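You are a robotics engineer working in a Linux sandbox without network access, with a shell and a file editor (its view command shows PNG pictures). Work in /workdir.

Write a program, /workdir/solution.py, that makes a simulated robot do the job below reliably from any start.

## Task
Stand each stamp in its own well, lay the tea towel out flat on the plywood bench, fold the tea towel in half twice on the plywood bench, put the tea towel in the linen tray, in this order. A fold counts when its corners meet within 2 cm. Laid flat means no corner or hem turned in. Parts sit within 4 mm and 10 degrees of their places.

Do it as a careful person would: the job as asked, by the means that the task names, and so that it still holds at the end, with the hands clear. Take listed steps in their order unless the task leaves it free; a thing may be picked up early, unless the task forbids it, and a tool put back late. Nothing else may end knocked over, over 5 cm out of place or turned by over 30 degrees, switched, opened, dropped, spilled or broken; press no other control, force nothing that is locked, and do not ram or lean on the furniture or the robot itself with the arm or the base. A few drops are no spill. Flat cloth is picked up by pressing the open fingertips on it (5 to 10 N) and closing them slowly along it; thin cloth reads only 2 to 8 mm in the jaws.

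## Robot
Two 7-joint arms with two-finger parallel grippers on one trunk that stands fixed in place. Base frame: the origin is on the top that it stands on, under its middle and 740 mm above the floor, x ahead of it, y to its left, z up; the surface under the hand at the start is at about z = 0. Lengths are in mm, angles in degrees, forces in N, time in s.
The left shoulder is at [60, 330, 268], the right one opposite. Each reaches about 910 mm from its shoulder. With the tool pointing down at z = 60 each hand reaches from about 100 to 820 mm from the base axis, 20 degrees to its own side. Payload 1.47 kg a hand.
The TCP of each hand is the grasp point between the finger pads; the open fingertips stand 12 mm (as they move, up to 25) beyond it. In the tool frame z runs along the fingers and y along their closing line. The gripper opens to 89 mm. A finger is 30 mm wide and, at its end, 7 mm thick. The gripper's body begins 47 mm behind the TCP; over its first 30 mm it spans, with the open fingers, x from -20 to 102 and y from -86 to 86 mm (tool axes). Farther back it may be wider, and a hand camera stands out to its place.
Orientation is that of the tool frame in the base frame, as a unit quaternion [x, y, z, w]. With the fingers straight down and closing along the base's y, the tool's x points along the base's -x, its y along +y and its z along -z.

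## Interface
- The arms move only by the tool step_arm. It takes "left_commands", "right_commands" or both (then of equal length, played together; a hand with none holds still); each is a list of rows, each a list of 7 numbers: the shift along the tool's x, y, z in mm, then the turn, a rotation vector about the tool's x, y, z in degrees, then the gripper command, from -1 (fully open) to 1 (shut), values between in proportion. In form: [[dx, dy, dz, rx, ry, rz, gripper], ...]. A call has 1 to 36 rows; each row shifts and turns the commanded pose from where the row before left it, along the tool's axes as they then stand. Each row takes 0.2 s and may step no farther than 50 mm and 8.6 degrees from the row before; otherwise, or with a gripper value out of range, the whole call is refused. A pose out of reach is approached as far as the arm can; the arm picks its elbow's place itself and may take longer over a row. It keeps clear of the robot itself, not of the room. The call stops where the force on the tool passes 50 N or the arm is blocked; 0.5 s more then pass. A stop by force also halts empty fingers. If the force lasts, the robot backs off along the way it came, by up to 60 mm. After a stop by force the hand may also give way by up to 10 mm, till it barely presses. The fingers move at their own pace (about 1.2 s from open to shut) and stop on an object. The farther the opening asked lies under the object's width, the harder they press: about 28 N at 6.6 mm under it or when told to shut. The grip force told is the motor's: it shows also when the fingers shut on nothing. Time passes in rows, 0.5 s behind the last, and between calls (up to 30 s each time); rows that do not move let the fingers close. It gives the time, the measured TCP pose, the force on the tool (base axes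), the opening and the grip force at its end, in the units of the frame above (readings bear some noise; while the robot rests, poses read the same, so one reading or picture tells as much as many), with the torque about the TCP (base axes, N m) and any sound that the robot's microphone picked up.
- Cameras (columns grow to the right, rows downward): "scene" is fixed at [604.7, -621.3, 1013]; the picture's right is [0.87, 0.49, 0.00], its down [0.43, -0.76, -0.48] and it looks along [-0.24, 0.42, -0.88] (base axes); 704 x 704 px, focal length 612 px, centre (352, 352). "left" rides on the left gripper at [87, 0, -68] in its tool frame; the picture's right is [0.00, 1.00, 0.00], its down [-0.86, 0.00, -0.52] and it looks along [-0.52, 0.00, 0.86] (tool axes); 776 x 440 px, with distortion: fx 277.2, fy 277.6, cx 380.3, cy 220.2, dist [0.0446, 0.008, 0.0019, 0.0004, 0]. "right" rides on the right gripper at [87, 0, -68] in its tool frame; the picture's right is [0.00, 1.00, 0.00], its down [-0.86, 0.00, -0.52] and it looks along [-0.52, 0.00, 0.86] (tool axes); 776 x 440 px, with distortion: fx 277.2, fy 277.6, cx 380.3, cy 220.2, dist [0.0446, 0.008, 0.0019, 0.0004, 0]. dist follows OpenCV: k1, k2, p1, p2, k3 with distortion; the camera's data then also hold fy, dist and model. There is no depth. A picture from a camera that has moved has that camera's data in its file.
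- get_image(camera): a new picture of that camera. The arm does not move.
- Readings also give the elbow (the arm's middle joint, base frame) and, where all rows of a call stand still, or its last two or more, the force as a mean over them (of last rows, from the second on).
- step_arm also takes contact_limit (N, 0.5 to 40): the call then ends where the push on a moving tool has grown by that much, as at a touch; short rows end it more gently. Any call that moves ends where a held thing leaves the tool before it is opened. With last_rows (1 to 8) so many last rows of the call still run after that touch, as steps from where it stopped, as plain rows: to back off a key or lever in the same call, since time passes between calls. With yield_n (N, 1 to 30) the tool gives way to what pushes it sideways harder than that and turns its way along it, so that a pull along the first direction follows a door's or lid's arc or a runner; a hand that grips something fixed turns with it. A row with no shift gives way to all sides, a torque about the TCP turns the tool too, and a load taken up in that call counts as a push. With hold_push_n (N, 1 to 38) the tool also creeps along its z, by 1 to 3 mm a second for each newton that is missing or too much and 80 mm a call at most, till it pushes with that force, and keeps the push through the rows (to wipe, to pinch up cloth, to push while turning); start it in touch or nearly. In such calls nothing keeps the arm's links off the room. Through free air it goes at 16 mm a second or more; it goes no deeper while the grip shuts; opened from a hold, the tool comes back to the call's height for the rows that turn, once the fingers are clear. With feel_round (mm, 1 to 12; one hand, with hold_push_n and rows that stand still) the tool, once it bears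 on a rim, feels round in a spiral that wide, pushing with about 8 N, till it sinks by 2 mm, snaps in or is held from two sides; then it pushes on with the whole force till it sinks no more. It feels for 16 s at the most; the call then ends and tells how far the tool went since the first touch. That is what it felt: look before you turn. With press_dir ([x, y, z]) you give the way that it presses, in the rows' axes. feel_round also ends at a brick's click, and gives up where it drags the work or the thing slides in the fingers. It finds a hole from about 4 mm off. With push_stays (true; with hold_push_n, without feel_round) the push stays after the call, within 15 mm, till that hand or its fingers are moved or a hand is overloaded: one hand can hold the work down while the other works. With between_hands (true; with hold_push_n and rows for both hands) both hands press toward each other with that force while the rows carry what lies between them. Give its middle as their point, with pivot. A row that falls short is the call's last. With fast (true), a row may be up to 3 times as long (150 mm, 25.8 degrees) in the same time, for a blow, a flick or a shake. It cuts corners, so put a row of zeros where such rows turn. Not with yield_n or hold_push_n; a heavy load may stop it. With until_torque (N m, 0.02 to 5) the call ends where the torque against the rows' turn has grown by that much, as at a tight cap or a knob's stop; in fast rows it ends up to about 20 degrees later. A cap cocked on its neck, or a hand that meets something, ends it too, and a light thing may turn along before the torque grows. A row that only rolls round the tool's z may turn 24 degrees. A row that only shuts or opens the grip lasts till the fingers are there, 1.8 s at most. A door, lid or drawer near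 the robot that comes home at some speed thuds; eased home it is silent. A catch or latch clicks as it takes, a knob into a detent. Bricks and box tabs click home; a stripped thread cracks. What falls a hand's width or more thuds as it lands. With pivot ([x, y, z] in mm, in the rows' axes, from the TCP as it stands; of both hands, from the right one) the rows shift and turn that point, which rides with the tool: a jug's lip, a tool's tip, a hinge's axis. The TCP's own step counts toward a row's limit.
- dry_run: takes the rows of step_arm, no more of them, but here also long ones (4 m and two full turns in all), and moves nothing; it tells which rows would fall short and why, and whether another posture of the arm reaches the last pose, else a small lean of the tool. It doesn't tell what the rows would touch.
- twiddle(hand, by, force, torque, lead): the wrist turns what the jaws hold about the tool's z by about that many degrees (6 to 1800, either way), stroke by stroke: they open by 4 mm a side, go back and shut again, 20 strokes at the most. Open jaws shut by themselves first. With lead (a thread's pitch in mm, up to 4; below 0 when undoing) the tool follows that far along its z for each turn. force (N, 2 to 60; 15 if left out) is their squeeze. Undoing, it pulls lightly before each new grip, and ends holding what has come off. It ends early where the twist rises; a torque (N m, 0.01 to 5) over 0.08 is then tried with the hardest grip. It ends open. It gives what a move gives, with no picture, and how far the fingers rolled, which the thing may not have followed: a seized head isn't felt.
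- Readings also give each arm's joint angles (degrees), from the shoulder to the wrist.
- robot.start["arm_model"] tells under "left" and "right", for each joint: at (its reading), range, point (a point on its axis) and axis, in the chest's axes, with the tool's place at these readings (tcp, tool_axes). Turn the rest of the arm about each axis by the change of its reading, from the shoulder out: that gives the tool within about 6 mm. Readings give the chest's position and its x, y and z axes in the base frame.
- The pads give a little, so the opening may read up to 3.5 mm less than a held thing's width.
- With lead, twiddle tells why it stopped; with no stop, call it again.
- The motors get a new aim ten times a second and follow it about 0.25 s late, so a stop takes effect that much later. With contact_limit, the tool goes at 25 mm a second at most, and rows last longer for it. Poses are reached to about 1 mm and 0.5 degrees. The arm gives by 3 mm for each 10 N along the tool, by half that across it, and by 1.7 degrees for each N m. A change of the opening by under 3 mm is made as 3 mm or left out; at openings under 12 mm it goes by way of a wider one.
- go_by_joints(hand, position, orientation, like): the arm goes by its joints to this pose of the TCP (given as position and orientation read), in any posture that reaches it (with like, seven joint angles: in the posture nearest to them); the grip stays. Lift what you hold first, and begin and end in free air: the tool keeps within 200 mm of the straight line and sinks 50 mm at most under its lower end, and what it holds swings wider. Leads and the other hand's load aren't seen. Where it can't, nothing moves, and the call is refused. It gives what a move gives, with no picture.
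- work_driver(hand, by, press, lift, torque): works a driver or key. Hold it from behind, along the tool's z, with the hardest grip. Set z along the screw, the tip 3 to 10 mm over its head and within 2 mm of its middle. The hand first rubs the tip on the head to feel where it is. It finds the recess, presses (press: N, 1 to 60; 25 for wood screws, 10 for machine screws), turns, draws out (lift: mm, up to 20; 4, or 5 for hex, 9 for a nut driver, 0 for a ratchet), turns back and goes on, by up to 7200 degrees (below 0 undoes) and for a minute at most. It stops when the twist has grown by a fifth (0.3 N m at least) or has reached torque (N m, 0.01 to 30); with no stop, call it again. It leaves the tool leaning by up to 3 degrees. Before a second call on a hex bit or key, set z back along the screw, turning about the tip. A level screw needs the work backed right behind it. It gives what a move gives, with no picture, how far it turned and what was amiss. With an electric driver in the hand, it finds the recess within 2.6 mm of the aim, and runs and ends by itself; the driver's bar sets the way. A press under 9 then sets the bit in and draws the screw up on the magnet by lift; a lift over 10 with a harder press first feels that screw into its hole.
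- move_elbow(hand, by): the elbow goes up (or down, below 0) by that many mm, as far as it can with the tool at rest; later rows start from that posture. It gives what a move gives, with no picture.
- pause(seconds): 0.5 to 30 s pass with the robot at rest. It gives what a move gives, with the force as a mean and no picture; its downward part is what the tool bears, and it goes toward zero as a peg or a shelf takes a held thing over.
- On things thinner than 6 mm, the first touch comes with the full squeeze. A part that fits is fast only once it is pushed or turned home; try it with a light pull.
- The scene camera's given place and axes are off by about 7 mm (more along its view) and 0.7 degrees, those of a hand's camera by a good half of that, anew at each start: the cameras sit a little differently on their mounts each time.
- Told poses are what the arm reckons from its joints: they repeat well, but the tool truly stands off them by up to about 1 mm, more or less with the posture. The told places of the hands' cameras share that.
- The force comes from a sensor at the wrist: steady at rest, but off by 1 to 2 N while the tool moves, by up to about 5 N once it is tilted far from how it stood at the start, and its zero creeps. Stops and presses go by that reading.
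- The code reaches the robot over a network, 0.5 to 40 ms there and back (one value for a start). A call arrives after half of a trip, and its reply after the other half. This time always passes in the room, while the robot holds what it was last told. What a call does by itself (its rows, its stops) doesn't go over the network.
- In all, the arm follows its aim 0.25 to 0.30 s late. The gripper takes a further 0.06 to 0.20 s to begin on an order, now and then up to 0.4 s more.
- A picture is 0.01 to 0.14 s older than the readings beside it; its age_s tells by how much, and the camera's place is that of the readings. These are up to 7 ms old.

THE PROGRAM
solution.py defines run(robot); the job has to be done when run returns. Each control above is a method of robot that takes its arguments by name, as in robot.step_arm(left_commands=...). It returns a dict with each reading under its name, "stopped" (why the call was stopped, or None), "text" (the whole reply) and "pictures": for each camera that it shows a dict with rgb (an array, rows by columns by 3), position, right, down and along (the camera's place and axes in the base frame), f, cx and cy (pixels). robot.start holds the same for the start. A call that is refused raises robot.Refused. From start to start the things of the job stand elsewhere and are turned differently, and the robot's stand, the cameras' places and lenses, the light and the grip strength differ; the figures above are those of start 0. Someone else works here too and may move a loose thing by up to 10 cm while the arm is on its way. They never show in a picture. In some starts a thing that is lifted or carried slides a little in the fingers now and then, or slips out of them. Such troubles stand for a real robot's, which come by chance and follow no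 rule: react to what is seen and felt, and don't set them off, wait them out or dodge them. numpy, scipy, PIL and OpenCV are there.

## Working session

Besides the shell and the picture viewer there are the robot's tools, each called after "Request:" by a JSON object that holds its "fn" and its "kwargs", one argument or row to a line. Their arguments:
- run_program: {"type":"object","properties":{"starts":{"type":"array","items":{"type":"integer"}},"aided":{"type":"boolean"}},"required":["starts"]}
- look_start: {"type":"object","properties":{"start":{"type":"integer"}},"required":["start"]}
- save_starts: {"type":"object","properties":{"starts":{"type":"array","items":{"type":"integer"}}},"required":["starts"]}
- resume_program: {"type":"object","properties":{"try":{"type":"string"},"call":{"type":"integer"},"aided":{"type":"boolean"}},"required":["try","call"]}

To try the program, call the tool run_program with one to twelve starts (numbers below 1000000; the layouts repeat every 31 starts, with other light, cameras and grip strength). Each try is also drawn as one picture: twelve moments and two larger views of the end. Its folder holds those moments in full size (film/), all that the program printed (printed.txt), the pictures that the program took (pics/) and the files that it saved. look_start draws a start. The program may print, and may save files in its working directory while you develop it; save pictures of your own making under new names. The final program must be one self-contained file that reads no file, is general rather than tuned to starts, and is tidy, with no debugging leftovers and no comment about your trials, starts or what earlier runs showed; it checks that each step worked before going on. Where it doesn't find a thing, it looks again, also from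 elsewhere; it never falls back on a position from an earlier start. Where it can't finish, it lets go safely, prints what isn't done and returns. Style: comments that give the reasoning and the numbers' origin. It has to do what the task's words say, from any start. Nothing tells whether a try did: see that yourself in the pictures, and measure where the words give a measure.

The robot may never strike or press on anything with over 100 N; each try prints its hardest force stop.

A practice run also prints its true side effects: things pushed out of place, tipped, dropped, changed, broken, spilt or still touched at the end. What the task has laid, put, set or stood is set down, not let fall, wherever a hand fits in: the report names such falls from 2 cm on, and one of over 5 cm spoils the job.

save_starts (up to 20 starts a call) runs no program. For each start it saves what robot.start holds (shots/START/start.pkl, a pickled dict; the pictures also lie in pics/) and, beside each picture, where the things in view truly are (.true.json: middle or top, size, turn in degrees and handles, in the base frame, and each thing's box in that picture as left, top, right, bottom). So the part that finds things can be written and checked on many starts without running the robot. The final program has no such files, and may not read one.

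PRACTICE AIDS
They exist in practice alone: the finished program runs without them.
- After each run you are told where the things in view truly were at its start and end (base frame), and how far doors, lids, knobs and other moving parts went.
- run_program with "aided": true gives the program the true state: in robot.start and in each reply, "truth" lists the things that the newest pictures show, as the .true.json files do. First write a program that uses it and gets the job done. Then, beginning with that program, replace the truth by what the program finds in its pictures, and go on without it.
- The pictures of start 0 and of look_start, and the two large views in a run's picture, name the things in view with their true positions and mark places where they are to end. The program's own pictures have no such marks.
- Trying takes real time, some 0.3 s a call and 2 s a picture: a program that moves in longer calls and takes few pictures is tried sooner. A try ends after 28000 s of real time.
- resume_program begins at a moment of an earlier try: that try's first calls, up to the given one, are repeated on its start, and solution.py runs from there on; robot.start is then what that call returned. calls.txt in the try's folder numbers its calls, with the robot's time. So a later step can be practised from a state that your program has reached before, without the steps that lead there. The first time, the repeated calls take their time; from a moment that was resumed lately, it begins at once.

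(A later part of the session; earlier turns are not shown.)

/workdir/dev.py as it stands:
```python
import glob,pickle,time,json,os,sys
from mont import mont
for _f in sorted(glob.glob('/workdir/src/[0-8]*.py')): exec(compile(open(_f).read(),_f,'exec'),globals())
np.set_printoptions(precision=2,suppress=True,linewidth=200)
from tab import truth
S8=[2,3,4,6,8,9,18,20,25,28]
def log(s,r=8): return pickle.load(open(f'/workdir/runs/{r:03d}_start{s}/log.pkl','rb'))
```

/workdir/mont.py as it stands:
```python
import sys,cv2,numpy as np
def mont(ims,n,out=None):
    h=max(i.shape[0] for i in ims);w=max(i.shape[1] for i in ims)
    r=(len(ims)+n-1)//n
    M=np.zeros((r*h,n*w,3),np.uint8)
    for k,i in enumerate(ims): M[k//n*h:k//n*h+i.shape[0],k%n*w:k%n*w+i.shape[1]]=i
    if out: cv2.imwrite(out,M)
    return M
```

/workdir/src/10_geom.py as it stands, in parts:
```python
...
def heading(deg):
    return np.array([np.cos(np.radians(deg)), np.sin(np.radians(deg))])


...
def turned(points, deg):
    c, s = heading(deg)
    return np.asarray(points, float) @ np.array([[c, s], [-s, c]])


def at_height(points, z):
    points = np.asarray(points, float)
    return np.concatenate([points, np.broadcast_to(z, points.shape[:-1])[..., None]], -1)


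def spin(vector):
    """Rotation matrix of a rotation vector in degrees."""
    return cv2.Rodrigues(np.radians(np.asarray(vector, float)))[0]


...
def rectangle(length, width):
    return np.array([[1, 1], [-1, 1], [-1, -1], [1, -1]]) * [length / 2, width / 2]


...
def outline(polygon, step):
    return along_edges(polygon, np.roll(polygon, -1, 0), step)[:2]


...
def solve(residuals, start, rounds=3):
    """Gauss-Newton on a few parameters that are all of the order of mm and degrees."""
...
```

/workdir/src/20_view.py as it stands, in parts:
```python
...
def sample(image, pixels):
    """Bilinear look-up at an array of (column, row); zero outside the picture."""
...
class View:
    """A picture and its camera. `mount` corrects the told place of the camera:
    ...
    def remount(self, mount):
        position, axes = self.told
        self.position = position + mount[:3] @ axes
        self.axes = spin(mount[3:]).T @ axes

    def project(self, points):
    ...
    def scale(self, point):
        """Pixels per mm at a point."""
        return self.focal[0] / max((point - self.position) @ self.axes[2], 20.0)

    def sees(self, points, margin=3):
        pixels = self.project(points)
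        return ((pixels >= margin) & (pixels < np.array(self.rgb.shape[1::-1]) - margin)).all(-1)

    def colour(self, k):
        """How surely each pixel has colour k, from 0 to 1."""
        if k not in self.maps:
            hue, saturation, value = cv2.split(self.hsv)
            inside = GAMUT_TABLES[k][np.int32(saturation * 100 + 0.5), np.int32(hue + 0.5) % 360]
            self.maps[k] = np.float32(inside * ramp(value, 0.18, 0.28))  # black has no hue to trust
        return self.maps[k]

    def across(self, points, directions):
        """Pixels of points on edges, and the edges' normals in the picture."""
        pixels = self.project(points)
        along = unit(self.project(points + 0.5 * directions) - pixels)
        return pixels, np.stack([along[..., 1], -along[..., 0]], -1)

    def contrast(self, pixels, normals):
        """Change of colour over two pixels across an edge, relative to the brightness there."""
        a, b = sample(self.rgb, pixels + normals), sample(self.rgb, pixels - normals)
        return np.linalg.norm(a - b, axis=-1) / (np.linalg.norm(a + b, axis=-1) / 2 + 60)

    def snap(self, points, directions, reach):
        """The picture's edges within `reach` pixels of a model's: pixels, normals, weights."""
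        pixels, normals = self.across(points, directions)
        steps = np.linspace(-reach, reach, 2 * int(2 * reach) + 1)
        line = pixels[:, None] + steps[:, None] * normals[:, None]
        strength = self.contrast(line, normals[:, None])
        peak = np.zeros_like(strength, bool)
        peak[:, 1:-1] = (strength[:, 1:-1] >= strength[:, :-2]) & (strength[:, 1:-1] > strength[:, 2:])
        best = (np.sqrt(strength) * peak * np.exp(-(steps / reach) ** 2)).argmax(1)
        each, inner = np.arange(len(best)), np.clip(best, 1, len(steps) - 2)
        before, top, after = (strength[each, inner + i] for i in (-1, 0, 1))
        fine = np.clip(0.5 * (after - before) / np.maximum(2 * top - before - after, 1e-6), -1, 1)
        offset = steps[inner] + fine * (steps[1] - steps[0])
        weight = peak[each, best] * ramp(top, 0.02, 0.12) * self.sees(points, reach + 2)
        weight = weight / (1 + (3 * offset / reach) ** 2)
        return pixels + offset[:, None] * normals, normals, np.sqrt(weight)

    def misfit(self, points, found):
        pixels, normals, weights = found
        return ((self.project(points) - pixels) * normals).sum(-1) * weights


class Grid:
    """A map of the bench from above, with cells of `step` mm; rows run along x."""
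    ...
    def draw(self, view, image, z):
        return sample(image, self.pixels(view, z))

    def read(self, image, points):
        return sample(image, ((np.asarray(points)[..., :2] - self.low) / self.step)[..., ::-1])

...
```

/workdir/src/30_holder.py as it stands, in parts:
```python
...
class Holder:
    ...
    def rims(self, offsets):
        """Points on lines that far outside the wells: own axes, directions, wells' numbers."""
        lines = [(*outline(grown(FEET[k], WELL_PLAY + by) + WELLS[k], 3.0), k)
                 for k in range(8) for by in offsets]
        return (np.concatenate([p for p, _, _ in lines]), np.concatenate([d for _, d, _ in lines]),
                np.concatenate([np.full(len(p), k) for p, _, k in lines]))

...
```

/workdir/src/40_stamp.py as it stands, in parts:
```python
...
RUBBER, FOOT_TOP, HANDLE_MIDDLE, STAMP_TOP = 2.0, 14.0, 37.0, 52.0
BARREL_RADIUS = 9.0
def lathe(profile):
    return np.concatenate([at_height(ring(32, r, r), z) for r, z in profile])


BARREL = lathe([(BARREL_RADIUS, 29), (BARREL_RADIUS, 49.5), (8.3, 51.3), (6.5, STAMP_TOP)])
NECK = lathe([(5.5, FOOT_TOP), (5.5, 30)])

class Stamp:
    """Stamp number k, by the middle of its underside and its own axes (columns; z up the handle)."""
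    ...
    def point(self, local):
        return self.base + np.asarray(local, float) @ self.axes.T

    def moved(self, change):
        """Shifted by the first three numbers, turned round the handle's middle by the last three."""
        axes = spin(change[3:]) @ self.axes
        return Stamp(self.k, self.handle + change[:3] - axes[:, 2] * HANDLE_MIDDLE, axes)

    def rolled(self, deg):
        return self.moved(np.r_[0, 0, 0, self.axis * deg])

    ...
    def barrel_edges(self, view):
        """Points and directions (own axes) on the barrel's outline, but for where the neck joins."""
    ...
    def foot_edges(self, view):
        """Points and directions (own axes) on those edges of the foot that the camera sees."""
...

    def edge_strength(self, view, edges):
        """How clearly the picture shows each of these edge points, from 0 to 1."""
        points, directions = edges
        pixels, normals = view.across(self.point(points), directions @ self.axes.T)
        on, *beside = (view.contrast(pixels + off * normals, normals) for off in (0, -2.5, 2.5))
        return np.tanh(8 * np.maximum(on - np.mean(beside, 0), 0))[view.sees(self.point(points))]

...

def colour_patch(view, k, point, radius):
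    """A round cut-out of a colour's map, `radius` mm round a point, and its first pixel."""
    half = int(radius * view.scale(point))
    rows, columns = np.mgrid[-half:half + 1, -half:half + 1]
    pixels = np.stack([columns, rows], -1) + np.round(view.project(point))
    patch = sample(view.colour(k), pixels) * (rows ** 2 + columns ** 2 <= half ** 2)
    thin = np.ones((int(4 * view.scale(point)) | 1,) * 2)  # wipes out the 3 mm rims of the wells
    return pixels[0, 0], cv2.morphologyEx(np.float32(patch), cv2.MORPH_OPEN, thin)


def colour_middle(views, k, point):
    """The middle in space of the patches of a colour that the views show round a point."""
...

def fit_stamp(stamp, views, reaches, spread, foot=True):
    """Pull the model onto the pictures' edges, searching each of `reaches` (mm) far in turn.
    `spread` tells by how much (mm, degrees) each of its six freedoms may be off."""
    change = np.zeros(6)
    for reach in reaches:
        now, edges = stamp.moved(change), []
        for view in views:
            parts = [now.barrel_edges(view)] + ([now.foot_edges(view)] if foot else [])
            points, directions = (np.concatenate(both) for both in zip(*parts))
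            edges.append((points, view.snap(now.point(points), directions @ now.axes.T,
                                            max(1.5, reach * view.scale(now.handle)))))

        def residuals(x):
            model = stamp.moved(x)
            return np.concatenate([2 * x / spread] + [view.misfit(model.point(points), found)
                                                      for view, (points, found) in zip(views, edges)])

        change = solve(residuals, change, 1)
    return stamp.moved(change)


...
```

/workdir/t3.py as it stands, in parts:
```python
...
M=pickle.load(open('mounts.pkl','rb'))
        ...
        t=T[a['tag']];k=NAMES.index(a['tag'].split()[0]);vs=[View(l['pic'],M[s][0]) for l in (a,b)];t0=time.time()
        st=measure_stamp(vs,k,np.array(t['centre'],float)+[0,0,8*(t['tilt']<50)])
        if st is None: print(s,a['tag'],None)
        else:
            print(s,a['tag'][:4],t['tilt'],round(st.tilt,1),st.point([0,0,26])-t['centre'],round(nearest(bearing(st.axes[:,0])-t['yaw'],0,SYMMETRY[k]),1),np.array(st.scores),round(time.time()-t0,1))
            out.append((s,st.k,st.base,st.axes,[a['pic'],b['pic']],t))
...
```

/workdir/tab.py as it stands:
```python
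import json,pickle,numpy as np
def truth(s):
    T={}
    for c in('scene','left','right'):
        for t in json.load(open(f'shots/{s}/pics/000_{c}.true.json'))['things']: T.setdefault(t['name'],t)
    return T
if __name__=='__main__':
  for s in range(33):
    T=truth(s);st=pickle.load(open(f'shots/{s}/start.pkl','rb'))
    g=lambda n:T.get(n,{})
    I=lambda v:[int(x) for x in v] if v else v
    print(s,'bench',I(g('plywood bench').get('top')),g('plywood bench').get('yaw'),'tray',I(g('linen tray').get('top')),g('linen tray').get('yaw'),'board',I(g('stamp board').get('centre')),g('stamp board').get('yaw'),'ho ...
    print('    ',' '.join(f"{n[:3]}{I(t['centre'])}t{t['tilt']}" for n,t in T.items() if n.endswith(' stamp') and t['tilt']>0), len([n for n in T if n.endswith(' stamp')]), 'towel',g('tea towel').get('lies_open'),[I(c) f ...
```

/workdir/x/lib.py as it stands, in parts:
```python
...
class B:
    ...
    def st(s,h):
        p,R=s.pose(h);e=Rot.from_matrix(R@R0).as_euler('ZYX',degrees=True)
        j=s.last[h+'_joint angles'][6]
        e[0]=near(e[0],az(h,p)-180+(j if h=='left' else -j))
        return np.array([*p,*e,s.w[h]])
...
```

View /workdir/v/a.jpg

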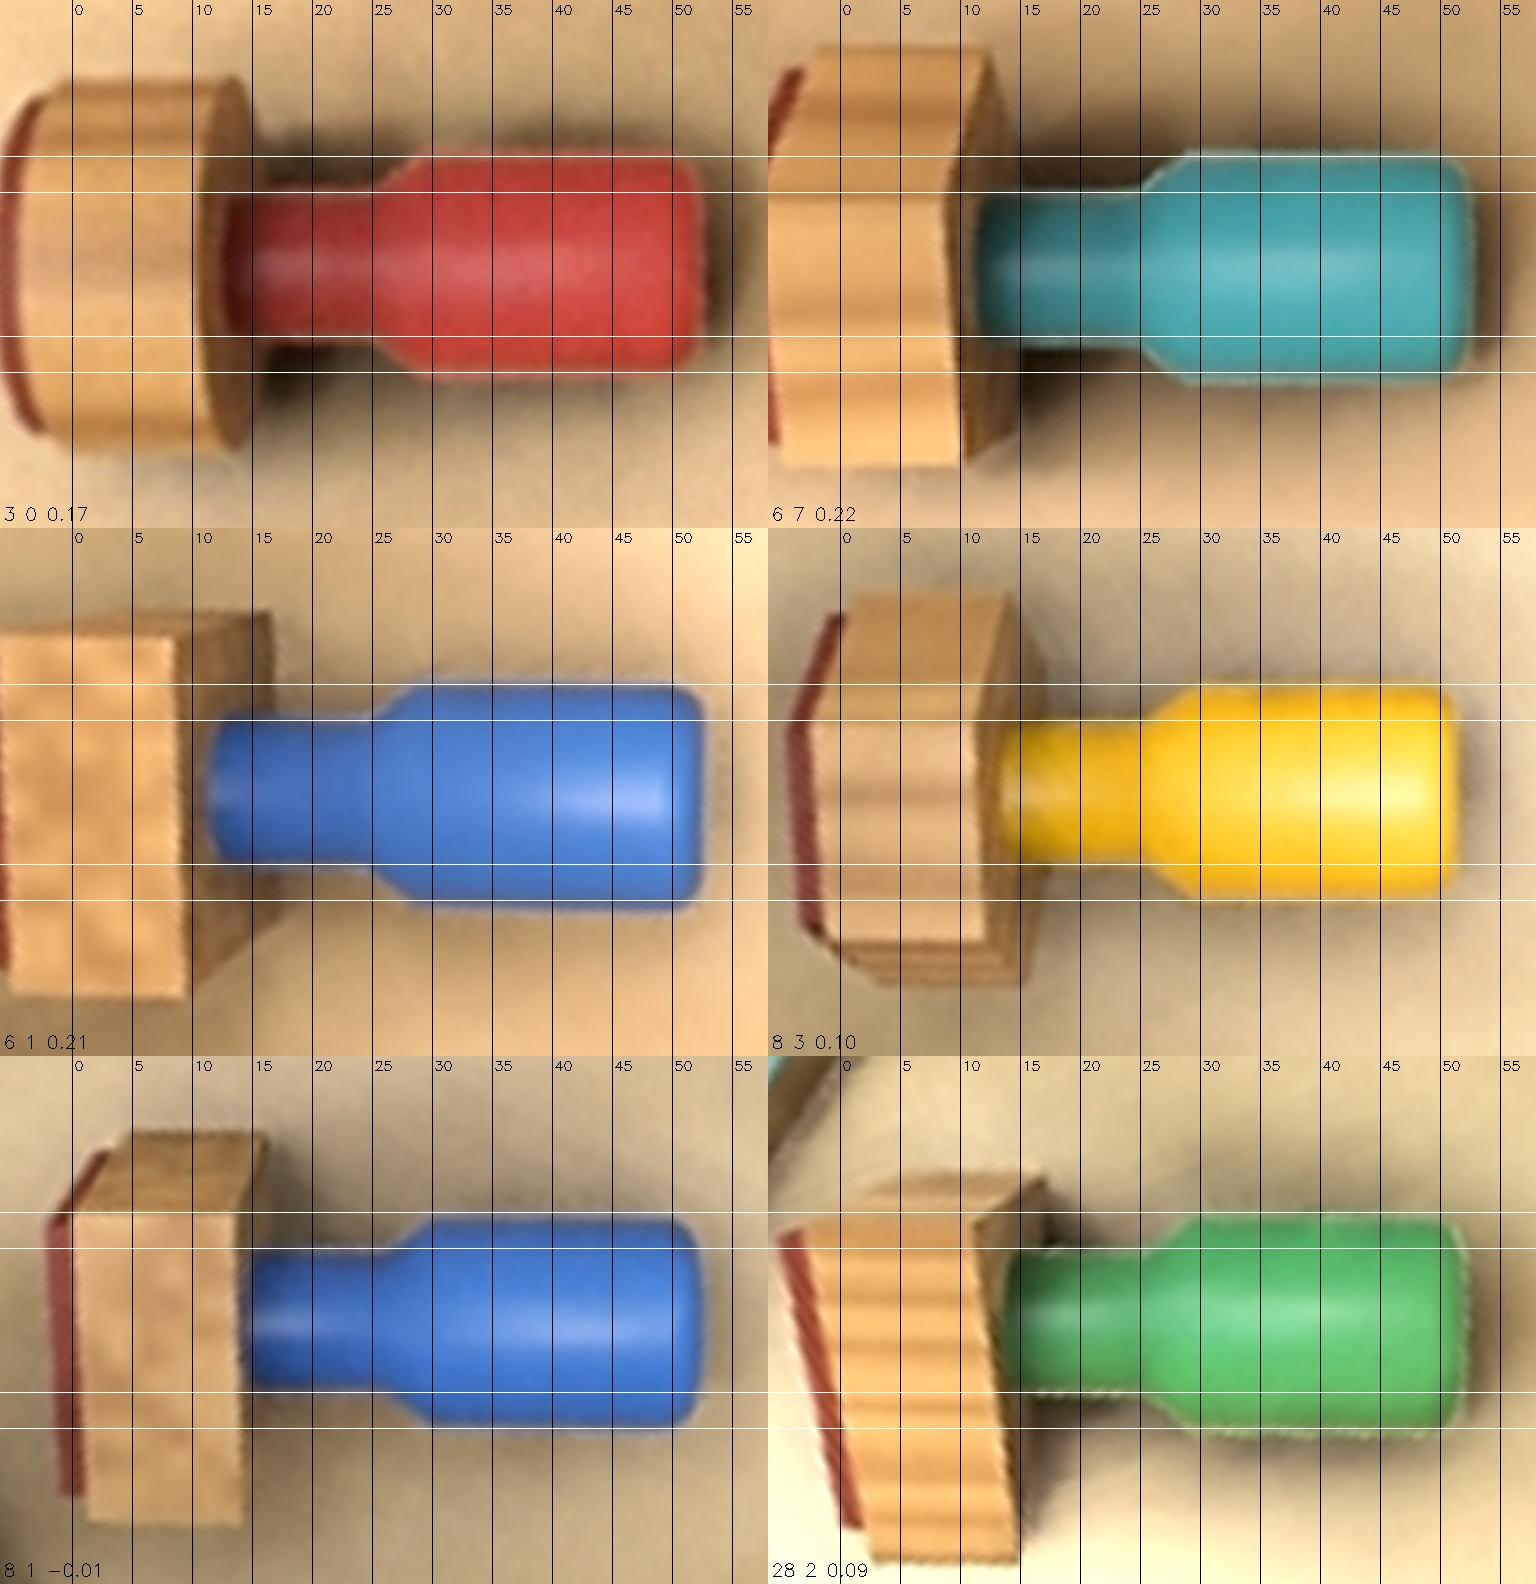

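```bash
cd /workdir && python - <<'EOF'
s=open('src/40_stamp.py').read()
s=s.replace('''BARREL = lathe([(BARREL_RADIUS, 29), (BARREL_RADIUS, 49.5), (8.3, 51.3), (6.5, STAMP_TOP)])
NECK = lathe([(5.5, FOOT_TOP), (5.5, 30)])''','''BARREL = lathe([(BARREL_RADIUS, 30), (BARREL_RADIUS, 49.7), (8.3, 51.3), (6.7, STAMP_TOP)])
NECK = lathe([(6, FOOT_TOP), (6, 30)])''')
a=s.index('    def edge_strength'); b=s.index('def colour_patch')
s=s[:a]+'''    def lowest(self):
        return min(self.point(self.foot)[:, 2].min() - RUBBER * max(self.axis[2], 0),
                   self.point(BARREL)[:, 2].min())

    def evidence(self, views, barrel, shifts=np.zeros((1, 3))):
        """How clearly the views show the barrel's outline, or else the foot's edges, from 0 to 1:
        one number for each shift of the stamp."""
        total, count = 0.0, 10.0
        for view in views:
            points, directions = self.barrel_edges(view) if barrel else self.foot_edges(view)
            pixels, normals = view.across(self.point(points), directions @ self.axes.T)
            middle = self.point(points.mean(0)) if len(points) else self.base
            pixels = pixels + (view.project(middle + shifts) - view.project(middle))[:, None]
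            gap = max(2.5, 1.5 * view.scale(middle))
            on, inner, outer = (view.contrast(pixels + off * normals, normals) for off in (0, -gap, gap))
            strength = np.tanh(8 * np.maximum(on - (inner + outer) / 2, 0))
            if barrel:
                inner, outer = (sample(view.colour(self.k), pixels + off * normals) for off in (-gap, gap))
                strength = (strength + inner - outer) / 2
            total, count = total + strength.sum(1), count + len(points)
        return total / count

    def score(self, views):
        return float(self.evidence(views, True)[0] + self.evidence(views, False)[0])


'''+s[b:]
a=s.index('def fit_stamp')
s=s[:a]+'''def level_shifts(reach, step):
    steps = np.arange(-reach, reach + step / 2, step)
    return at_height(np.stack(np.meshgrid(steps, steps), -1).reshape(-1, 2), 0.0)


def fit_stamp(stamp, views, reaches, spread, ground=None, foot=True):
    """Pull the model onto the pictures' edges, searching each of `reaches` (mm) far in turn.
    `spread` tells by how much (mm, degrees) its six freedoms may be off; it rests on `ground`."""
    change = np.zeros(6)
    for reach in reaches:
        now, edges = stamp.moved(change), []
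        for view in views:
            parts = [now.barrel_edges(view)] + ([now.foot_edges(view)] if foot else [])
            points, directions = (np.concatenate(both) for both in zip(*parts))
            edges.append((points, view.snap(now.point(points), directions @ now.axes.T,
                                            max(1.5, reach * view.scale(now.handle)))))

        def residuals(x):
            model = stamp.moved(x)
            hovering = [] if ground is None else [[2 * (model.lowest() - ground)]]
            return np.concatenate([x / spread, *hovering] + [
                view.misfit(model.point(points), found) for view, (points, found) in zip(views, edges)])

        change = solve(residuals, change, 1)
    return stamp.moved(change)


ANY_POSE = np.array([5, 5, 5, 20, 20, 20])
STANDING = np.array([5, 5, 5, 0.001, 0.001, 20])


def best_roll(stamp, views, ground):
    """The turn about its own axis at which the foot's edges show best."""
    tries = []
    for deg in range(0, SYMMETRY[stamp.k], 5):
        turn = stamp.rolled(deg)
        if stamp.tilt > 60:  # a foot that lies on another side lifts its end by another amount
            slope = (ground - turn.point(turn.foot)[:, 2].min()) / (STAMP_TOP - RUBBER - 3)
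            turn = turn.moved(np.r_[0, 0, slope * 12, np.degrees(slope) * np.cross([0, 0, 1], turn.axis)])
        shifts = level_shifts(1.5, 0.75)
        scores = turn.evidence(views, False, shifts) - 0.01 * np.linalg.norm(shifts, axis=1)
        tries.append((scores.max(), turn.moved(np.r_[shifts[scores.argmax()], 0, 0, 0])))
    return max(tries, key=lambda pair: pair[0])[1]


def resting_guesses(k, middle, grounds):
    """Ways in which a stamp can rest with its handle near a point: it stands, leans on an edge,
    or lies with the handle's end on the ground. Each comes with the height of that ground."""
    for ground in grounds:
        for tilt, step, height in ((0, 360, 37), (15, 45, 40), (27, 30, 40), (97, 12, 10.5)):
            if abs(middle[2] - ground - height - 3) < 16:
                for way in range(0, 360, step):
                    axes = spin([*heading(way) * tilt, 0])
                    anchor = middle[:2] - 4 * axes[:2, 2]  # colour shows best on the handle's top
                    yield Stamp(k, [*anchor, ground + height] - axes[:, 2] * HANDLE_MIDDLE, axes), ground


def measure_stamp(views, k, near, grounds):
    """The pose of the stamp whose handle is near a point, and how well it fits; or None."""
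    views = [view for view in views if view.sees(near, 22 * view.scale(near))]
    middle = colour_middle(views, k, near) if len(views) > 1 else None
    if middle is None:
        return None
    shifts, tries = level_shifts(5, 1.0), []
    for stamp, ground in resting_guesses(k, middle, grounds):
        scores = stamp.evidence(views, True, shifts)
        tries.append((scores.max(), stamp.moved(np.r_[shifts[scores.argmax()], 0, 0, 0]), ground))
    tries.sort(key=lambda one: -one[0])
    upright = [one for one in tries if one[1].tilt < 1][:2]
    tilted = [one for one in tries if one[1].tilt > 1]
    opposite = [one for one in tilted if one[1].axis @ tilted[0][1].axis < 0][:1]
    results = []
    for _, stamp, ground in upright + tilted[:3] + opposite:
        spread = STANDING if stamp.tilt < 1 else ANY_POSE
        stamp = fit_stamp(stamp, views, (1.5, 1.5), spread * [1, 1, 0.1, 0.3, 0.3, 0.3], foot=False)
        for reaches in ((2.5, 2, 2, 1.5), (1.5, 1.2, 1.2)):
            stamp = fit_stamp(best_roll(stamp, views, ground), views, reaches, spread, ground)
        stamp.ground = ground
        # A model that is free to tilt always fits a little better, so standing gets a start.
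        stamp.fit = stamp.score(views) + 0.06 * (spread is STANDING)
        results.append(stamp)
    measure_stamp.all = results
    return max(results, key=lambda s: s.fit, default=None)
'''
open('src/40_stamp.py','w').write(s)
s=open('t3.py').read()
s=s.replace("(t['tilt']<50)])","(t['tilt']<50)],(0,9))").replace("np.array(st.scores)","round(st.fit,2),[(int(a.tilt),round(a.fit,2)) for a in measure_stamp.all]").replace("st.point([0,0,26])-t['centre']","st.point([0,0,26])-t['centre']-[*(M[s][1][:2]-T['stamp holder']['centre'][:2]),0]")
open('t3.py','w').write(s)
EOF
python t3.py
```

```text
2 oblo 16 16.0 [ 0.14  0.25 -0.34] 89.6 1.11 [(0, 0.68), (0, 0.56), (16, 1.11), (15, 1.11), (11, 0.72)] 1.9
2 squa 0 0.0 [ 0.07 -0.11 -0.51] 0.3 1.32 [(0, 1.32), (0, 0.58), (14, 0.82), (29, 0.65), (13, 0.88)] 1.1
2 hexa 0 0.0 [-0.11 -0.   -0.2 ] -29.9 1.31 [(0, 1.31), (0, 0.68), (12, 0.73), (15, 0.58), (25, 0.66)] 0.9
2 roun 0 0.0 [-0.15 -0.   -0.81] -1.8 1.4 [(0, 1.4), (0, 0.74), (6, 0.93), (0, 1.34), (6, 0.97)] 0.6
3 roun 100 97.9 [ 0.39  0.17 -0.29] -1.5 1.13 [(97, 1.13), (97, 1.09), (102, 0.84), (99, 0.58)] 0.6
3 oval 17 18.3 [1.06 0.5  1.69] -86.2 1.18 [(0, 0.71), (0, 0.7), (18, 1.18), (13, 0.96), (9, 0.81)] 1.6
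3 squa 0 0.0 [0.6  0.01 0.68] 0.3 1.22 [(0, 1.22), (0, 0.69), (7, 0.88), (10, 0.88), (10, 0.84)] 1.1
3 tria 0 0.0 [6.05 0.84 0.95] 30.5 1.09 [(0, 1.09), (0, 0.72), (7, 0.87), (15, 0.69), (3, 0.92)] 1.3
4 pent 98 99.8 [0.68 1.48 1.03] 3.8 0.95 [(99, 0.95), (100, 0.62), (102, 0.63), (100, 0.42)] 0.9
4 oblo 90 95.8 [-0.06  0.17  1.59] -81.5 1.01 [(96, 1.01), (95, 1.01), (108, 0.49), (108, 0.49)] 1.4
4 roun 0 0.0 [-0.52  1.36 -0.54] -1.7 1.08 [(0, 1.08), (0, 0.9), (18, 0.64), (20, 0.76), (8, 0.69)] 0.5
4 squa 0 0.0 [-0.42  0.87 -0.15] 0.2 1.09 [(0, 1.09), (0, 1.0), (16, 0.81), (14, 0.77), (15, 0.82)] 1.1
6 pent 98 95.2 [1.9  1.81 2.36] 5.7 1.06 [(94, 1.03), (95, 1.06), (94, 0.59), (94, 0.59)] 0.9
6 squa 97 95.7 [ 0.63 -0.3   0.66] 1.2 1.15 [(95, 1.15), (94, 1.14), (103, 0.6), (103, 0.6)] 1.0
6 hexa 21 19.1 [ 1.19 -0.08  2.14] 29.0 0.88 [(0, 0.54), (0, 0.48), (19, 0.88), (13, 0.48), (19, 0.82)] 0.9
6 roun 0 3.2 [ 0.9  -0.3   2.28] 0.1 0.96 [(0, 0.83), (4, 0.9), (4, 0.9), (3, 0.96)] 0.5
8 hexa 100 100.1 [ 0.33 -0.25 -1.73] -7.0 1.15 [(99, 1.14), (100, 1.15), (104, 0.55), (104, 0.55)] 0.8
8 squa 97 99.2 [ 0.16  0.08 -0.94] 6.4 1.34 [(99, 1.34), (99, 1.33), (98, 1.01), (104, 0.57)] 0.9
8 roun 0 0.0 [-0.17  0.39 -0.67] 6.2 1.15 [(0, 1.15), (0, 0.81), (18, 0.76), (16, 0.6), (13, 0.54)] 0.5
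8 tria 0 0.0 [ 4.71  0.62 -0.68] 29.3 1.2 [(0, 1.2), (0, 0.81), (8, 0.59), (7, 0.79), (19, 0.5)] 1.3
9 oval 95 95.8 [-0.58 -0.72 -0.33] 89.8 1.12 [(96, 1.01), (95, 1.12), (104, 0.7), (108, 0.57)] 1.4
9 roun 0 0.0 [ 0.04  0.29 -0.36] 3.9 1.35 [(0, 1.35), (0, 0.7), (7, 0.81), (8, 0.84), (28, 0.64)] 0.6
9 squa 0 0.0 [0.03 0.2  0.53] 0.0 1.24 [(0, 1.24), (0, 0.56), (13, 0.78), (1, 1.15), (6, 0.89)] 1.1
9 tria 0 0.0 [-5.06 -1.79  0.45] 29.8 1.35 [(0, 1.35), (0, 0.55), (5, 0.75), (12, 0.78), (7, 0.93)] 1.3
18 hexa 0 0.0 [ 0.91 -0.    0.47] -29.2 0.96 [(0, 0.96), (0, 0.79), (6, 0.8), (16, 0.75), (11, 0.81)] 0.9
18 oval 0 0.0 [ 1.75  0.9  -0.8 ] 89.6 0.91 [(0, 0.91), (0, 0.78), (9, 0.88), (4, 0.87), (15, 0.82)] 1.6
18 roun 0 2.6 [ 0.37 -0.36  1.56] -5.5 0.98 [(0, 0.94), (0, 0.48), (2, 0.98), (14, 0.69), (15, 0.8)] 0.5
18 squa 0 0.0 [ 1.36 -0.36  1.02] 1.2 1.0 [(0, 1.0), (0, 0.73), (10, 0.86), (9, 0.82), (5, 0.91)] 1.1
20 squa 0 0.0 [ 0.02 -0.19 -0.84] 0.4 1.16 [(0, 1.16), (0, 0.54), (14, 0.84), (16, 0.69), (21, 0.45)] 1.1
20 roun 0 0.0 [ 0.21  0.01 -0.6 ] 6.1 1.29 [(0, 1.29), (0, 0.65), (11, 0.78), (19, 0.85), (1, 1.2)] 0.5
20 tria 0 0.0 [-4.75 -1.98  0.03] 29.7 1.19 [(0, 1.19), (0, 0.45), (12, 0.76), (7, 0.83), (17, 0.48)] 1.3
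20 hexa 0 0.0 [ 0.07 -0.04  0.01] -29.9 1.37 [(0, 1.37), (0, 0.6), (15, 0.7), (15, 0.76), (11, 0.86)] 0.9
25 oblo 0 0.0 [-0.32 -0.34  1.07] 88.8 1.29 [(0, 1.29), (0, 0.64), (5, 0.93), (6, 0.83), (20, 0.69)] 1.8
25 diam 0 0.0 [0.05 0.51 1.  ] 89.5 1.28 [(0, 1.28), (0, 0.69), (15, 0.64), (20, 0.65), (5, 0.94)] 1.7
25 roun 0 0.0 [0.29 0.05 1.17] 6.1 1.48 [(0, 1.48), (0, 0.59), (0, 1.4), (1, 1.4), (5, 0.9)] 0.5
25 squa 0 0.0 [0.14 0.24 1.36] -0.6 1.33 [(0, 1.33), (0, 0.7), (4, 1.03), (6, 0.9), (4, 1.03)] 1.1
28 tria 93 93.1 [ 0.    0.17 -5.81] -52.4 1.15 [(93, 1.15), (103, 0.92), (104, 0.5), (104, 0.5)] 1.1
28 squa 0 0.0 [-0.11 -0.65  0.23] -0.7 1.32 [(0, 1.32), (0, 0.77), (28, 0.76), (14, 0.87), (17, 0.74)] 1.1
28 hexa 0 0.0 [-0.27 -0.53 -0.05] 28.9 1.28 [(0, 1.28), (0, 0.67), (17, 0.73), (29, 0.58), (7, 0.78)] 0.9
28 pent 0 0.0 [-0.5  -1.84 -0.14] -18.8 1.33 [(0, 1.33), (0, 0.68), (26, 0.47), (26, 0.71), (14, 0.92)] 0.9
```

View /workdir/v/a.jpg

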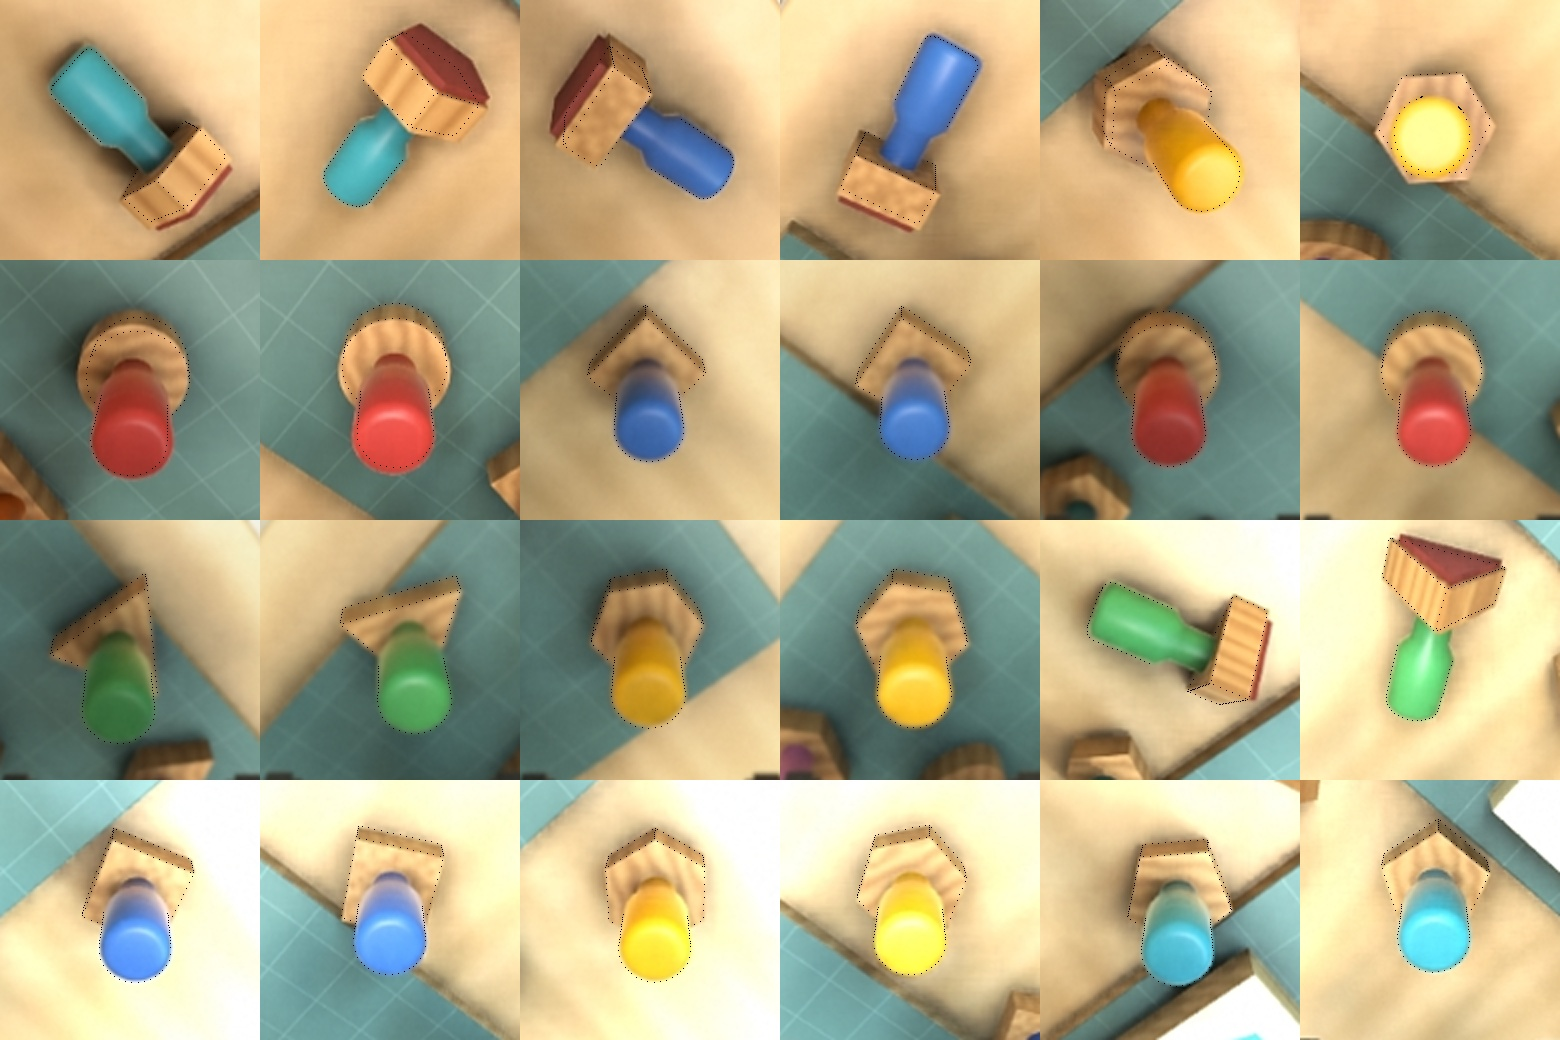

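```bash
cd /workdir && cat > t2.py <<'EOF'
from dev import *
M=pickle.load(open('mounts.pkl','rb'))
for s in S8:
    L=log(s);T=truth(s);H=Holder(M[s][1])
    vs=[View(l['pic'],M[s][0]) for l in L if l['cam']=='left' and l['tag'] not in('towel','tray')]
    vs=[v for v in vs if v.sees(H.top(WELLS),20).sum()>=4 and (v.project(H.top(WELLS))[:,1]<260).sum()>=4]
    f0=vs[0].focal.copy()
    for free in ([0,0,0,0],[1,0,0,0],[1,1,0,0],[1,1,1,1]):
        x=np.r_[H.place,M[s][0],0,0,0,0]
        spread=np.r_[4,4,4,.5,.5,.5,np.array([3,2,5,5])*free+1e-3]
        c0=np.array([380.3,220.2])
        for it in range(4):
            for v in vs: v.remount(x[3:9]);v.focal=f0*(1+x[10]/100);v.centre=c0+x[11:13]
            E=[]
            for v in vs:
                h=Holder(x[:3]);local,d,_=h.rims([0,3])
                E.append((local,v.snap(h.top(local)+[0,0,x[9]],at_height(turned(d,h.yaw),0.),max(1.5,1.5*v.scale(h.top([0,0]))))))
            def res(x):
                P=[x[3:]/spread]
                for v,(l,f) in zip(vs,E):
                    v.remount(x[3:9]);v.focal=f0*(1+x[10]/100);v.centre=c0+x[11:13];P.append(v.misfit(Holder(x[:3]).top(l)+[0,0,x[9]],f))
                return np.concatenate(P)
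            x=solve(res,x,2)
        print(s,len(vs),x[:3]-[*T['stamp holder']['centre'][:2],0],x[3:9],x[9:],round(np.sqrt(np.mean(res(x)**2)),3))
EOF
python t2.py
```

```text
2 7 [-0.08 -1.02 -0.05] [ 2.75 -1.2  -1.38 -0.3  -0.06  0.1 ] [-0. -0. -0. -0.] 0.256
2 7 [-0.08 -1.02 -0.05] [ 2.75 -1.38 -1.11 -0.31 -0.06  0.1 ] [-0.31 -0.   -0.   -0.  ] 0.256
2 7 [-0.08 -1.02 -0.04] [ 2.72 -1.26 -1.15 -0.3  -0.05  0.09] [-0.16 -0.06 -0.   -0.  ] 0.256
2 7 [-0.07 -1.02 -0.04] [ 2.59 -1.49 -1.13 -0.31 -0.07  0.1 ] [-0.45  0.05 -0.3  -0.04] 0.255
3 8 [ 0.46 -0.19  0.4 ] [ 3.96 -1.96  0.4  -0.07  0.38  0.3 ] [ 0.  0. -0.  0.] 0.331
3 8 [ 0.46 -0.19  0.4 ] [ 3.95 -1.64 -0.07 -0.06  0.38  0.3 ] [ 0.55  0.   -0.    0.  ] 0.327
3 8 [ 0.46 -0.19  0.41] [ 3.95 -1.85 -0.15 -0.07  0.38  0.29] [ 0.24  0.19 -0.    0.  ] 0.329
3 8 [ 0.48 -0.15  0.42] [ 3.76 -1.33 -1.11 -0.22  0.32  0.29] [ 0.86  0.37 -0.57  1.06] 0.329
4 8 [ 0.92 -0.25 -0.38] [-3.92  2.25 -0.13 -0.34  0.18  0.14] [-0. -0.  0.  0.] 0.351
4 8 [ 0.96 -0.23 -0.4 ] [-3.9  -0.61  3.64 -0.5   0.16  0.18] [-4.46 -0.    0.   -0.  ] 0.359
4 8 [ 0.95 -0.23 -0.37] [-3.94  0.04  3.79 -0.48  0.17  0.16] [-3.3  -0.63  0.   -0.  ] 0.358
4 8 [ 0.95 -0.24 -0.4 ] [-3.65  0.23  4.38 -0.29  0.31  0.18] [-2.82 -1.12  1.1  -1.06] 0.352
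6 7 [-0.91 -1.78 -0.23] [ 2.9   3.65  1.76  0.54  0.09 -0.03] [0. 0. 0. 0.] 0.308
6 7 [-0.92 -1.79 -0.22] [ 2.89  4.74  0.34  0.6   0.1  -0.04] [ 1.68  0.   -0.    0.  ] 0.301
6 7 [-0.92 -1.79 -0.22] [ 2.9   4.43 -0.2   0.55  0.09 -0.04] [ 1.45  0.41 -0.    0.  ] 0.301
6 7 [-0.91 -1.79 -0.22] [ 2.66  5.08 -3.67 -0.09 -0.2  -0.04] [ 2.43  1.46 -1.83  3.36] 0.301
8 6 [-0.78  1.21 -0.14] [-2.28  1.74 -2.62 -0.6  -0.19  0.02] [ 0.  0.  0. -0.] 0.26
8 6 [-0.78  1.21 -0.14] [-2.35  1.86 -2.81 -0.6  -0.17  0.03] [ 0.23  0.    0.   -0.  ] 0.263
8 6 [-0.78  1.22 -0.26] [-2.56  0.12 -2.74 -0.71 -0.13  0.19] [-2.29  1.14  0.    0.  ] 0.287
8 6 [-0.78  1.21 -0.28] [-2.22  0.02 -2.7  -1.02  0.25  0.2 ] [-2.81  1.19  2.44  1.78] 0.285
9 8 [ 0.42  0.35 -0.02] [-1.29  0.69 -0.66 -0.17  0.37 -0.13] [-0. -0. -0.  0.] 0.271
9 8 [ 0.43  0.35 -0.02] [-1.27 -0.15  0.59 -0.19  0.37 -0.13] [-1.45 -0.   -0.    0.  ] 0.271
9 8 [ 0.42  0.34 -0.02] [-1.3   0.26  0.44 -0.17  0.38 -0.13] [-0.83 -0.23 -0.    0.  ] 0.27
9 8 [ 0.42  0.34 -0.01] [-1.45  0.37  0.33 -0.17  0.38 -0.13] [-0.62 -0.27 -0.21  0.04] 0.269
18 9 [ 0.21 -0.02 -0.29] [-1.38 -3.21 -1.58 -0.02  0.55 -0.12] [-0. -0.  0. -0.] 0.318
18 9 [ 0.21 -0.03 -0.29] [-1.36 -4.07 -0.34 -0.06  0.54 -0.12] [-1.43 -0.    0.   -0.  ] 0.321
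18 9 [ 0.21 -0.03 -0.3 ] [-1.41 -3.74 -0.04 -0.02  0.55 -0.11] [-1.04 -0.38  0.   -0.  ] 0.317
18 9 [ 0.21 -0.1  -0.31] [-0.67 -4.14  0.26  0.23  0.62 -0.14] [-1.46 -0.3   1.34 -1.55] 0.319
20 8 [-1.13 -0.    0.03] [-2.64 -1.64 -1.59  0.23  0.39 -0.04] [ 0. -0. -0. -0.] 0.257
20 8 [-1.13 -0.    0.03] [-2.64 -1.58 -1.68  0.23  0.39 -0.04] [ 0.11 -0.   -0.   -0.  ] 0.256
20 8 [-1.13 -0.01  0.03] [-2.65 -1.26 -1.86  0.25  0.39 -0.04] [ 0.62 -0.16 -0.   -0.  ] 0.255
20 8 [-1.13 -0.01  0.05] [-2.92 -1.7  -1.11  0.32  0.42 -0.04] [ 0.05 -0.29 -0.26 -0.58] 0.254
25 6 [ 1.31 -0.   -0.34] [ 0.03 -3.84  1.31  0.05 -0.21 -0.37] [ 0. -0. -0.  0.] 0.257
25 6 [ 1.31 -0.01 -0.39] [ 0.05 -3.95  1.59  0.07 -0.22 -0.33] [-0.33 -0.   -0.    0.  ] 0.263
25 6 [ 1.3  -0.01 -0.91] [ 0.23 -3.87  4.68  0.25 -0.32  0.17] [-1.43 -1.17 -0.   -0.  ] 0.273
25 6 [ 1.3  -0.03 -0.97] [-0.18 -5.53  7.23  0.41 -0.53  0.26] [-3.71 -1.31 -1.55 -1.41] 0.272
28 6 [ 1.18 -0.82 -0.02] [ 1.44  0.8   2.44 -0.26  0.12 -0.53] [ 0. -0. -0. -0.] 0.24
28 6 [ 1.17 -0.82 -0.  ] [ 1.44  1.43  1.56 -0.23  0.12 -0.54] [ 1.03 -0.   -0.    0.  ] 0.239
28 6 [ 1.17 -0.83  0.01] [ 1.38  1.97  1.48 -0.19  0.14 -0.56] [ 1.83 -0.32 -0.   -0.  ] 0.236
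28 6 [ 1.16 -0.83  0.02] [ 1.27  1.51  2.41 -0.1   0.12 -0.55] [ 1.24 -0.46 -0.25 -0.64] 0.237
```

```bash
cd /workdir && python - <<'EOF'
s=open('src/20_view.py').read()
s=s.replace('''    def snap(self, points, directions, reach):
        """The picture's edges within `reach` pixels of a model's: pixels, normals, weights."""''','''    def snap(self, points, directions, reach, width=0.0):
        """The picture's edges within `reach` pixels of a model's: pixels, normals, weights.
        With a `width` (mm, on level ground) it finds the middle of painted lines instead."""''')
s=s.replace('''        strength = self.contrast(line, normals[:, None])
''','''        strength = self.contrast(line, normals[:, None])
        if width:
            border = self.project(points + width / 2 * np.cross(directions, [0, 0, 1])) - pixels
            border = ((border * normals).sum(-1, keepdims=True) * normals)[:, None]
            strength = np.sqrt(self.contrast(line + border, normals[:, None])
                               * self.contrast(line - border, normals[:, None]))
''')
s=s.replace("weight = weight / (1 + (3 * offset / reach) ** 2)","weight = weight / (1 + (2 * offset / reach) ** 2)")
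open('src/20_view.py','w').write(s)
EOF
cat > t2.py <<'EOF'
from dev import *
M=pickle.load(open('mounts.pkl','rb'));M2={}
for s in S8:
    L=log(s);T=truth(s);H=Holder(M[s][1])
    vs=[View(l['pic'],M[s][0]) for l in L if l['cam']=='left' and l['tag'] not in('towel','tray')]
    vs=[v for v in vs if v.sees(H.top(WELLS),20).sum()>=4 and (v.project(H.top(WELLS))[:,1]<260).sum()>=4]
    f0=vs[0].focal.copy()
    for free in ([0,0,0,0],[1,0,0,0],[1,1,0,0]):
        x=np.r_[H.place,M[s][0],0,0,0,0]
        spread=np.r_[4,4,4,.5,.5,.5,np.array([3,2,5,5])*free+1e-3]
        c0=np.array([380.3,220.2])
        for it in range(8):
            for v in vs: v.remount(x[3:9]);v.focal=f0*(1+x[10]/100);v.centre=c0+x[11:13]
            E=[]
            for v in vs:
                h=Holder(x[:3]);local,d,_=h.rims([1.5])
                E.append((local,v.snap(h.top(local)+[0,0,x[9]],at_height(turned(d,h.yaw),0.),max(1.5,(2.5 if it<4 else 1.5)*v.scale(h.top([0,0]))),3)))
            def res(x):
                P=[x[3:]/spread]
                for v,(l,f) in zip(vs,E):
                    v.remount(x[3:9]);v.focal=f0*(1+x[10]/100);v.centre=c0+x[11:13];P.append(v.misfit(Holder(x[:3]).top(l)+[0,0,x[9]],f))
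                return np.concatenate(P)
            x=solve(res,x,1)
        if not any(free): M2[s]=(x[3:9],x[:3])
        print(s,len(vs),x[:3]-[*T['stamp holder']['centre'][:2],0],x[3:9],x[9:11],round(np.sqrt(np.mean(res(x)**2)),3))
pickle.dump(M2,open('mounts.pkl','wb'))
EOF
python t2.py
```

```text
2 7 [-0.09 -1.02 -0.06] [ 2.79 -1.37 -1.46 -0.36 -0.08  0.11] [-0. -0.] 0.31
2 7 [-0.09 -1.03 -0.06] [ 2.79 -2.12 -0.39 -0.38 -0.07  0.12] [-1.27  0.  ] 0.31
2 7 [-0.09 -1.03 -0.07] [ 2.8  -2.18 -0.38 -0.39 -0.08  0.12] [-1.34  0.03] 0.309
3 8 [ 0.92 -0.01 -0.13] [ 4.99 -2.01  5.28  0.05  0.08  0.34] [0. 0.] 0.42
3 8 [ 0.89 -0.   -0.14] [4.98 0.09 2.62 0.21 0.09 0.38] [2.78 0.  ] 0.422
3 8 [0.84 0.07 0.06] [ 4.16 -4.73  3.34 -0.21  0.32  0.34] [-3.45  2.3 ] 0.426
4 8 [ 1.01 -0.14  0.02] [-2.95  2.75 -5.67 -0.33 -0.08 -0.06] [0. 0.] 0.315
4 8 [ 1.01 -0.13  0.03] [-2.95  3.39 -6.59 -0.31 -0.08 -0.07] [1.08 0.  ] 0.314
4 8 [ 1.01 -0.13  0.02] [-2.91  3.19 -6.5  -0.32 -0.09 -0.06] [0.75 0.12] 0.313
6 7 [-0.81 -1.89  0.34] [ 2.13  3.82  3.14  0.67  0.34 -0.36] [0. 0.] 0.399
6 7 [-0.82 -1.84  0.49] [ 2.44  9.74 -4.9   0.94  0.28 -0.51] [9.84 0.  ] 0.388
6 7 [-0.77 -1.82  0.45] [ 1.84  7.58 -9.26  0.56  0.41 -0.4 ] [8.3  3.01] 0.386
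8 6 [-0.73  1.24 -0.08] [-1.55  2.16 -2.88 -0.51 -0.36 -0.12] [0. 0.] 0.266
8 6 [-0.74  1.24 -0.07] [-1.57  2.54 -3.33 -0.48 -0.36 -0.13] [0.53 0.  ] 0.266
8 6 [-0.74  1.24 -0.08] [-1.54  2.28 -3.22 -0.5  -0.36 -0.12] [0.14 0.11] 0.267
9 8 [ 0.41  0.36 -0.02] [-1.31  0.71 -0.7  -0.17  0.38 -0.12] [-0. -0.] 0.343
9 8 [ 0.43  0.36 -0.03] [-1.27 -0.79  1.47 -0.22  0.37 -0.12] [-2.53 -0.  ] 0.347
9 8 [ 0.42  0.35 -0.02] [-1.31 -0.21  1.26 -0.19  0.38 -0.12] [-1.64 -0.32] 0.342
18 9 [ 0.26  0.41 -0.02] [-1.1  -3.41  2.05  0.07  0.54 -0.26] [0. 0.] 0.453
18 9 [0.29 0.45 0.  ] [-1.1  -0.4  -2.14  0.26  0.55 -0.28] [4.49 0.  ] 0.432
18 9 [0.58 0.5  0.04] [-0.32 -3.24 -6.03 -0.15  0.3  -0.32] [1.96 3.98] 0.41
20 8 [-1.15  0.02  0.03] [-2.58 -1.82 -1.65  0.17  0.37 -0.03] [-0. -0.] 0.339
20 8 [-1.14  0.02  0.03] [-2.54 -2.9  -0.08  0.14  0.36 -0.03] [-1.85 -0.  ] 0.341
20 8 [-1.15  0.01  0.04] [-2.57 -2.5  -0.26  0.15  0.37 -0.04] [-1.17 -0.25] 0.339
25 6 [ 1.32  0.   -0.15] [-0.06 -4.14  1.27 -0.04 -0.16 -0.57] [ 0. -0.] 0.285
25 6 [ 1.32  0.   -0.15] [-0.06 -4.08  1.19 -0.03 -0.16 -0.57] [ 0.1 -0. ] 0.285
25 6 [ 1.31  0.   -0.15] [-0.07 -3.89  1.17 -0.02 -0.16 -0.57] [ 0.37 -0.11] 0.284
28 6 [ 1.17 -0.81 -0.02] [ 1.38  0.58  2.24 -0.34  0.14 -0.51] [-0. -0.] 0.304
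28 6 [ 1.18 -0.81 -0.02] [ 1.38  0.5   2.35 -0.34  0.14 -0.51] [-0.13 -0.  ] 0.303
28 6 [ 1.17 -0.82  0.  ] [ 1.31  1.06  2.4  -0.29  0.16 -0.53] [ 0.64 -0.37] 0.3
```

```bash
cd /workdir && cat > t4.py <<'EOF'
from dev import *
import collections
C=collections.defaultdict(collections.Counter)
for s in range(40):
    for n,t in truth(s).items():
        if 'stamp' in n or 'tray' in n: C[n][tuple(t['size'])]+=1
for n in C: print(n,dict(C[n]))
M=pickle.load(open('mounts.pkl','rb'))
ims=[]
for s in (6,18,4):
    L=log(s);h=Holder(M[s][1])
    for i in (2,4):
        v=View(L[i]['pic'],M[s][0]);g=Grid(h.middle-[70,130],h.middle+[70,130],.33)
        im=np.ascontiguousarray(g.draw(v,np.asarray(L[i]['pic']['rgb']),27)[...,::-1])
        for p in np.r_[h.rims([0,3])[0],outline(rectangle(*HOLDER_SIZE),3)[0]]:
            q=(h.point(p)-g.low)/g.step;cv2.circle(im,(int(round(q[1])),int(round(q[0]))),1,(0,0,0),-1)
        ims.append(im)
mont(ims,2,'v/a.jpg')
EOF
python t4.py
```

```text
round stamp {(30.0, 30.0, 52.0): 40}
square stamp {(26.0, 26.0, 52.0): 40}
triangle stamp {(36.0, 32.0, 52.0): 40}
hexagon stamp {(34.0, 29.0, 52.0): 40}
oblong stamp {(18.0, 38.0, 52.0): 40}
oval stamp {(24.0, 40.0, 52.0): 40}
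diamond stamp {(26.0, 44.0, 52.0): 40}
pentagon stamp {(32.0, 31.0, 52.0): 40}
linen tray {(204.0, 274.0): 39, (215.0, 285.0, 25.0): 1}
stamp board {(250.0, 320.0, 9.0): 40}
stamp holder {(224.0, 116.0, 18.0): 40}
```

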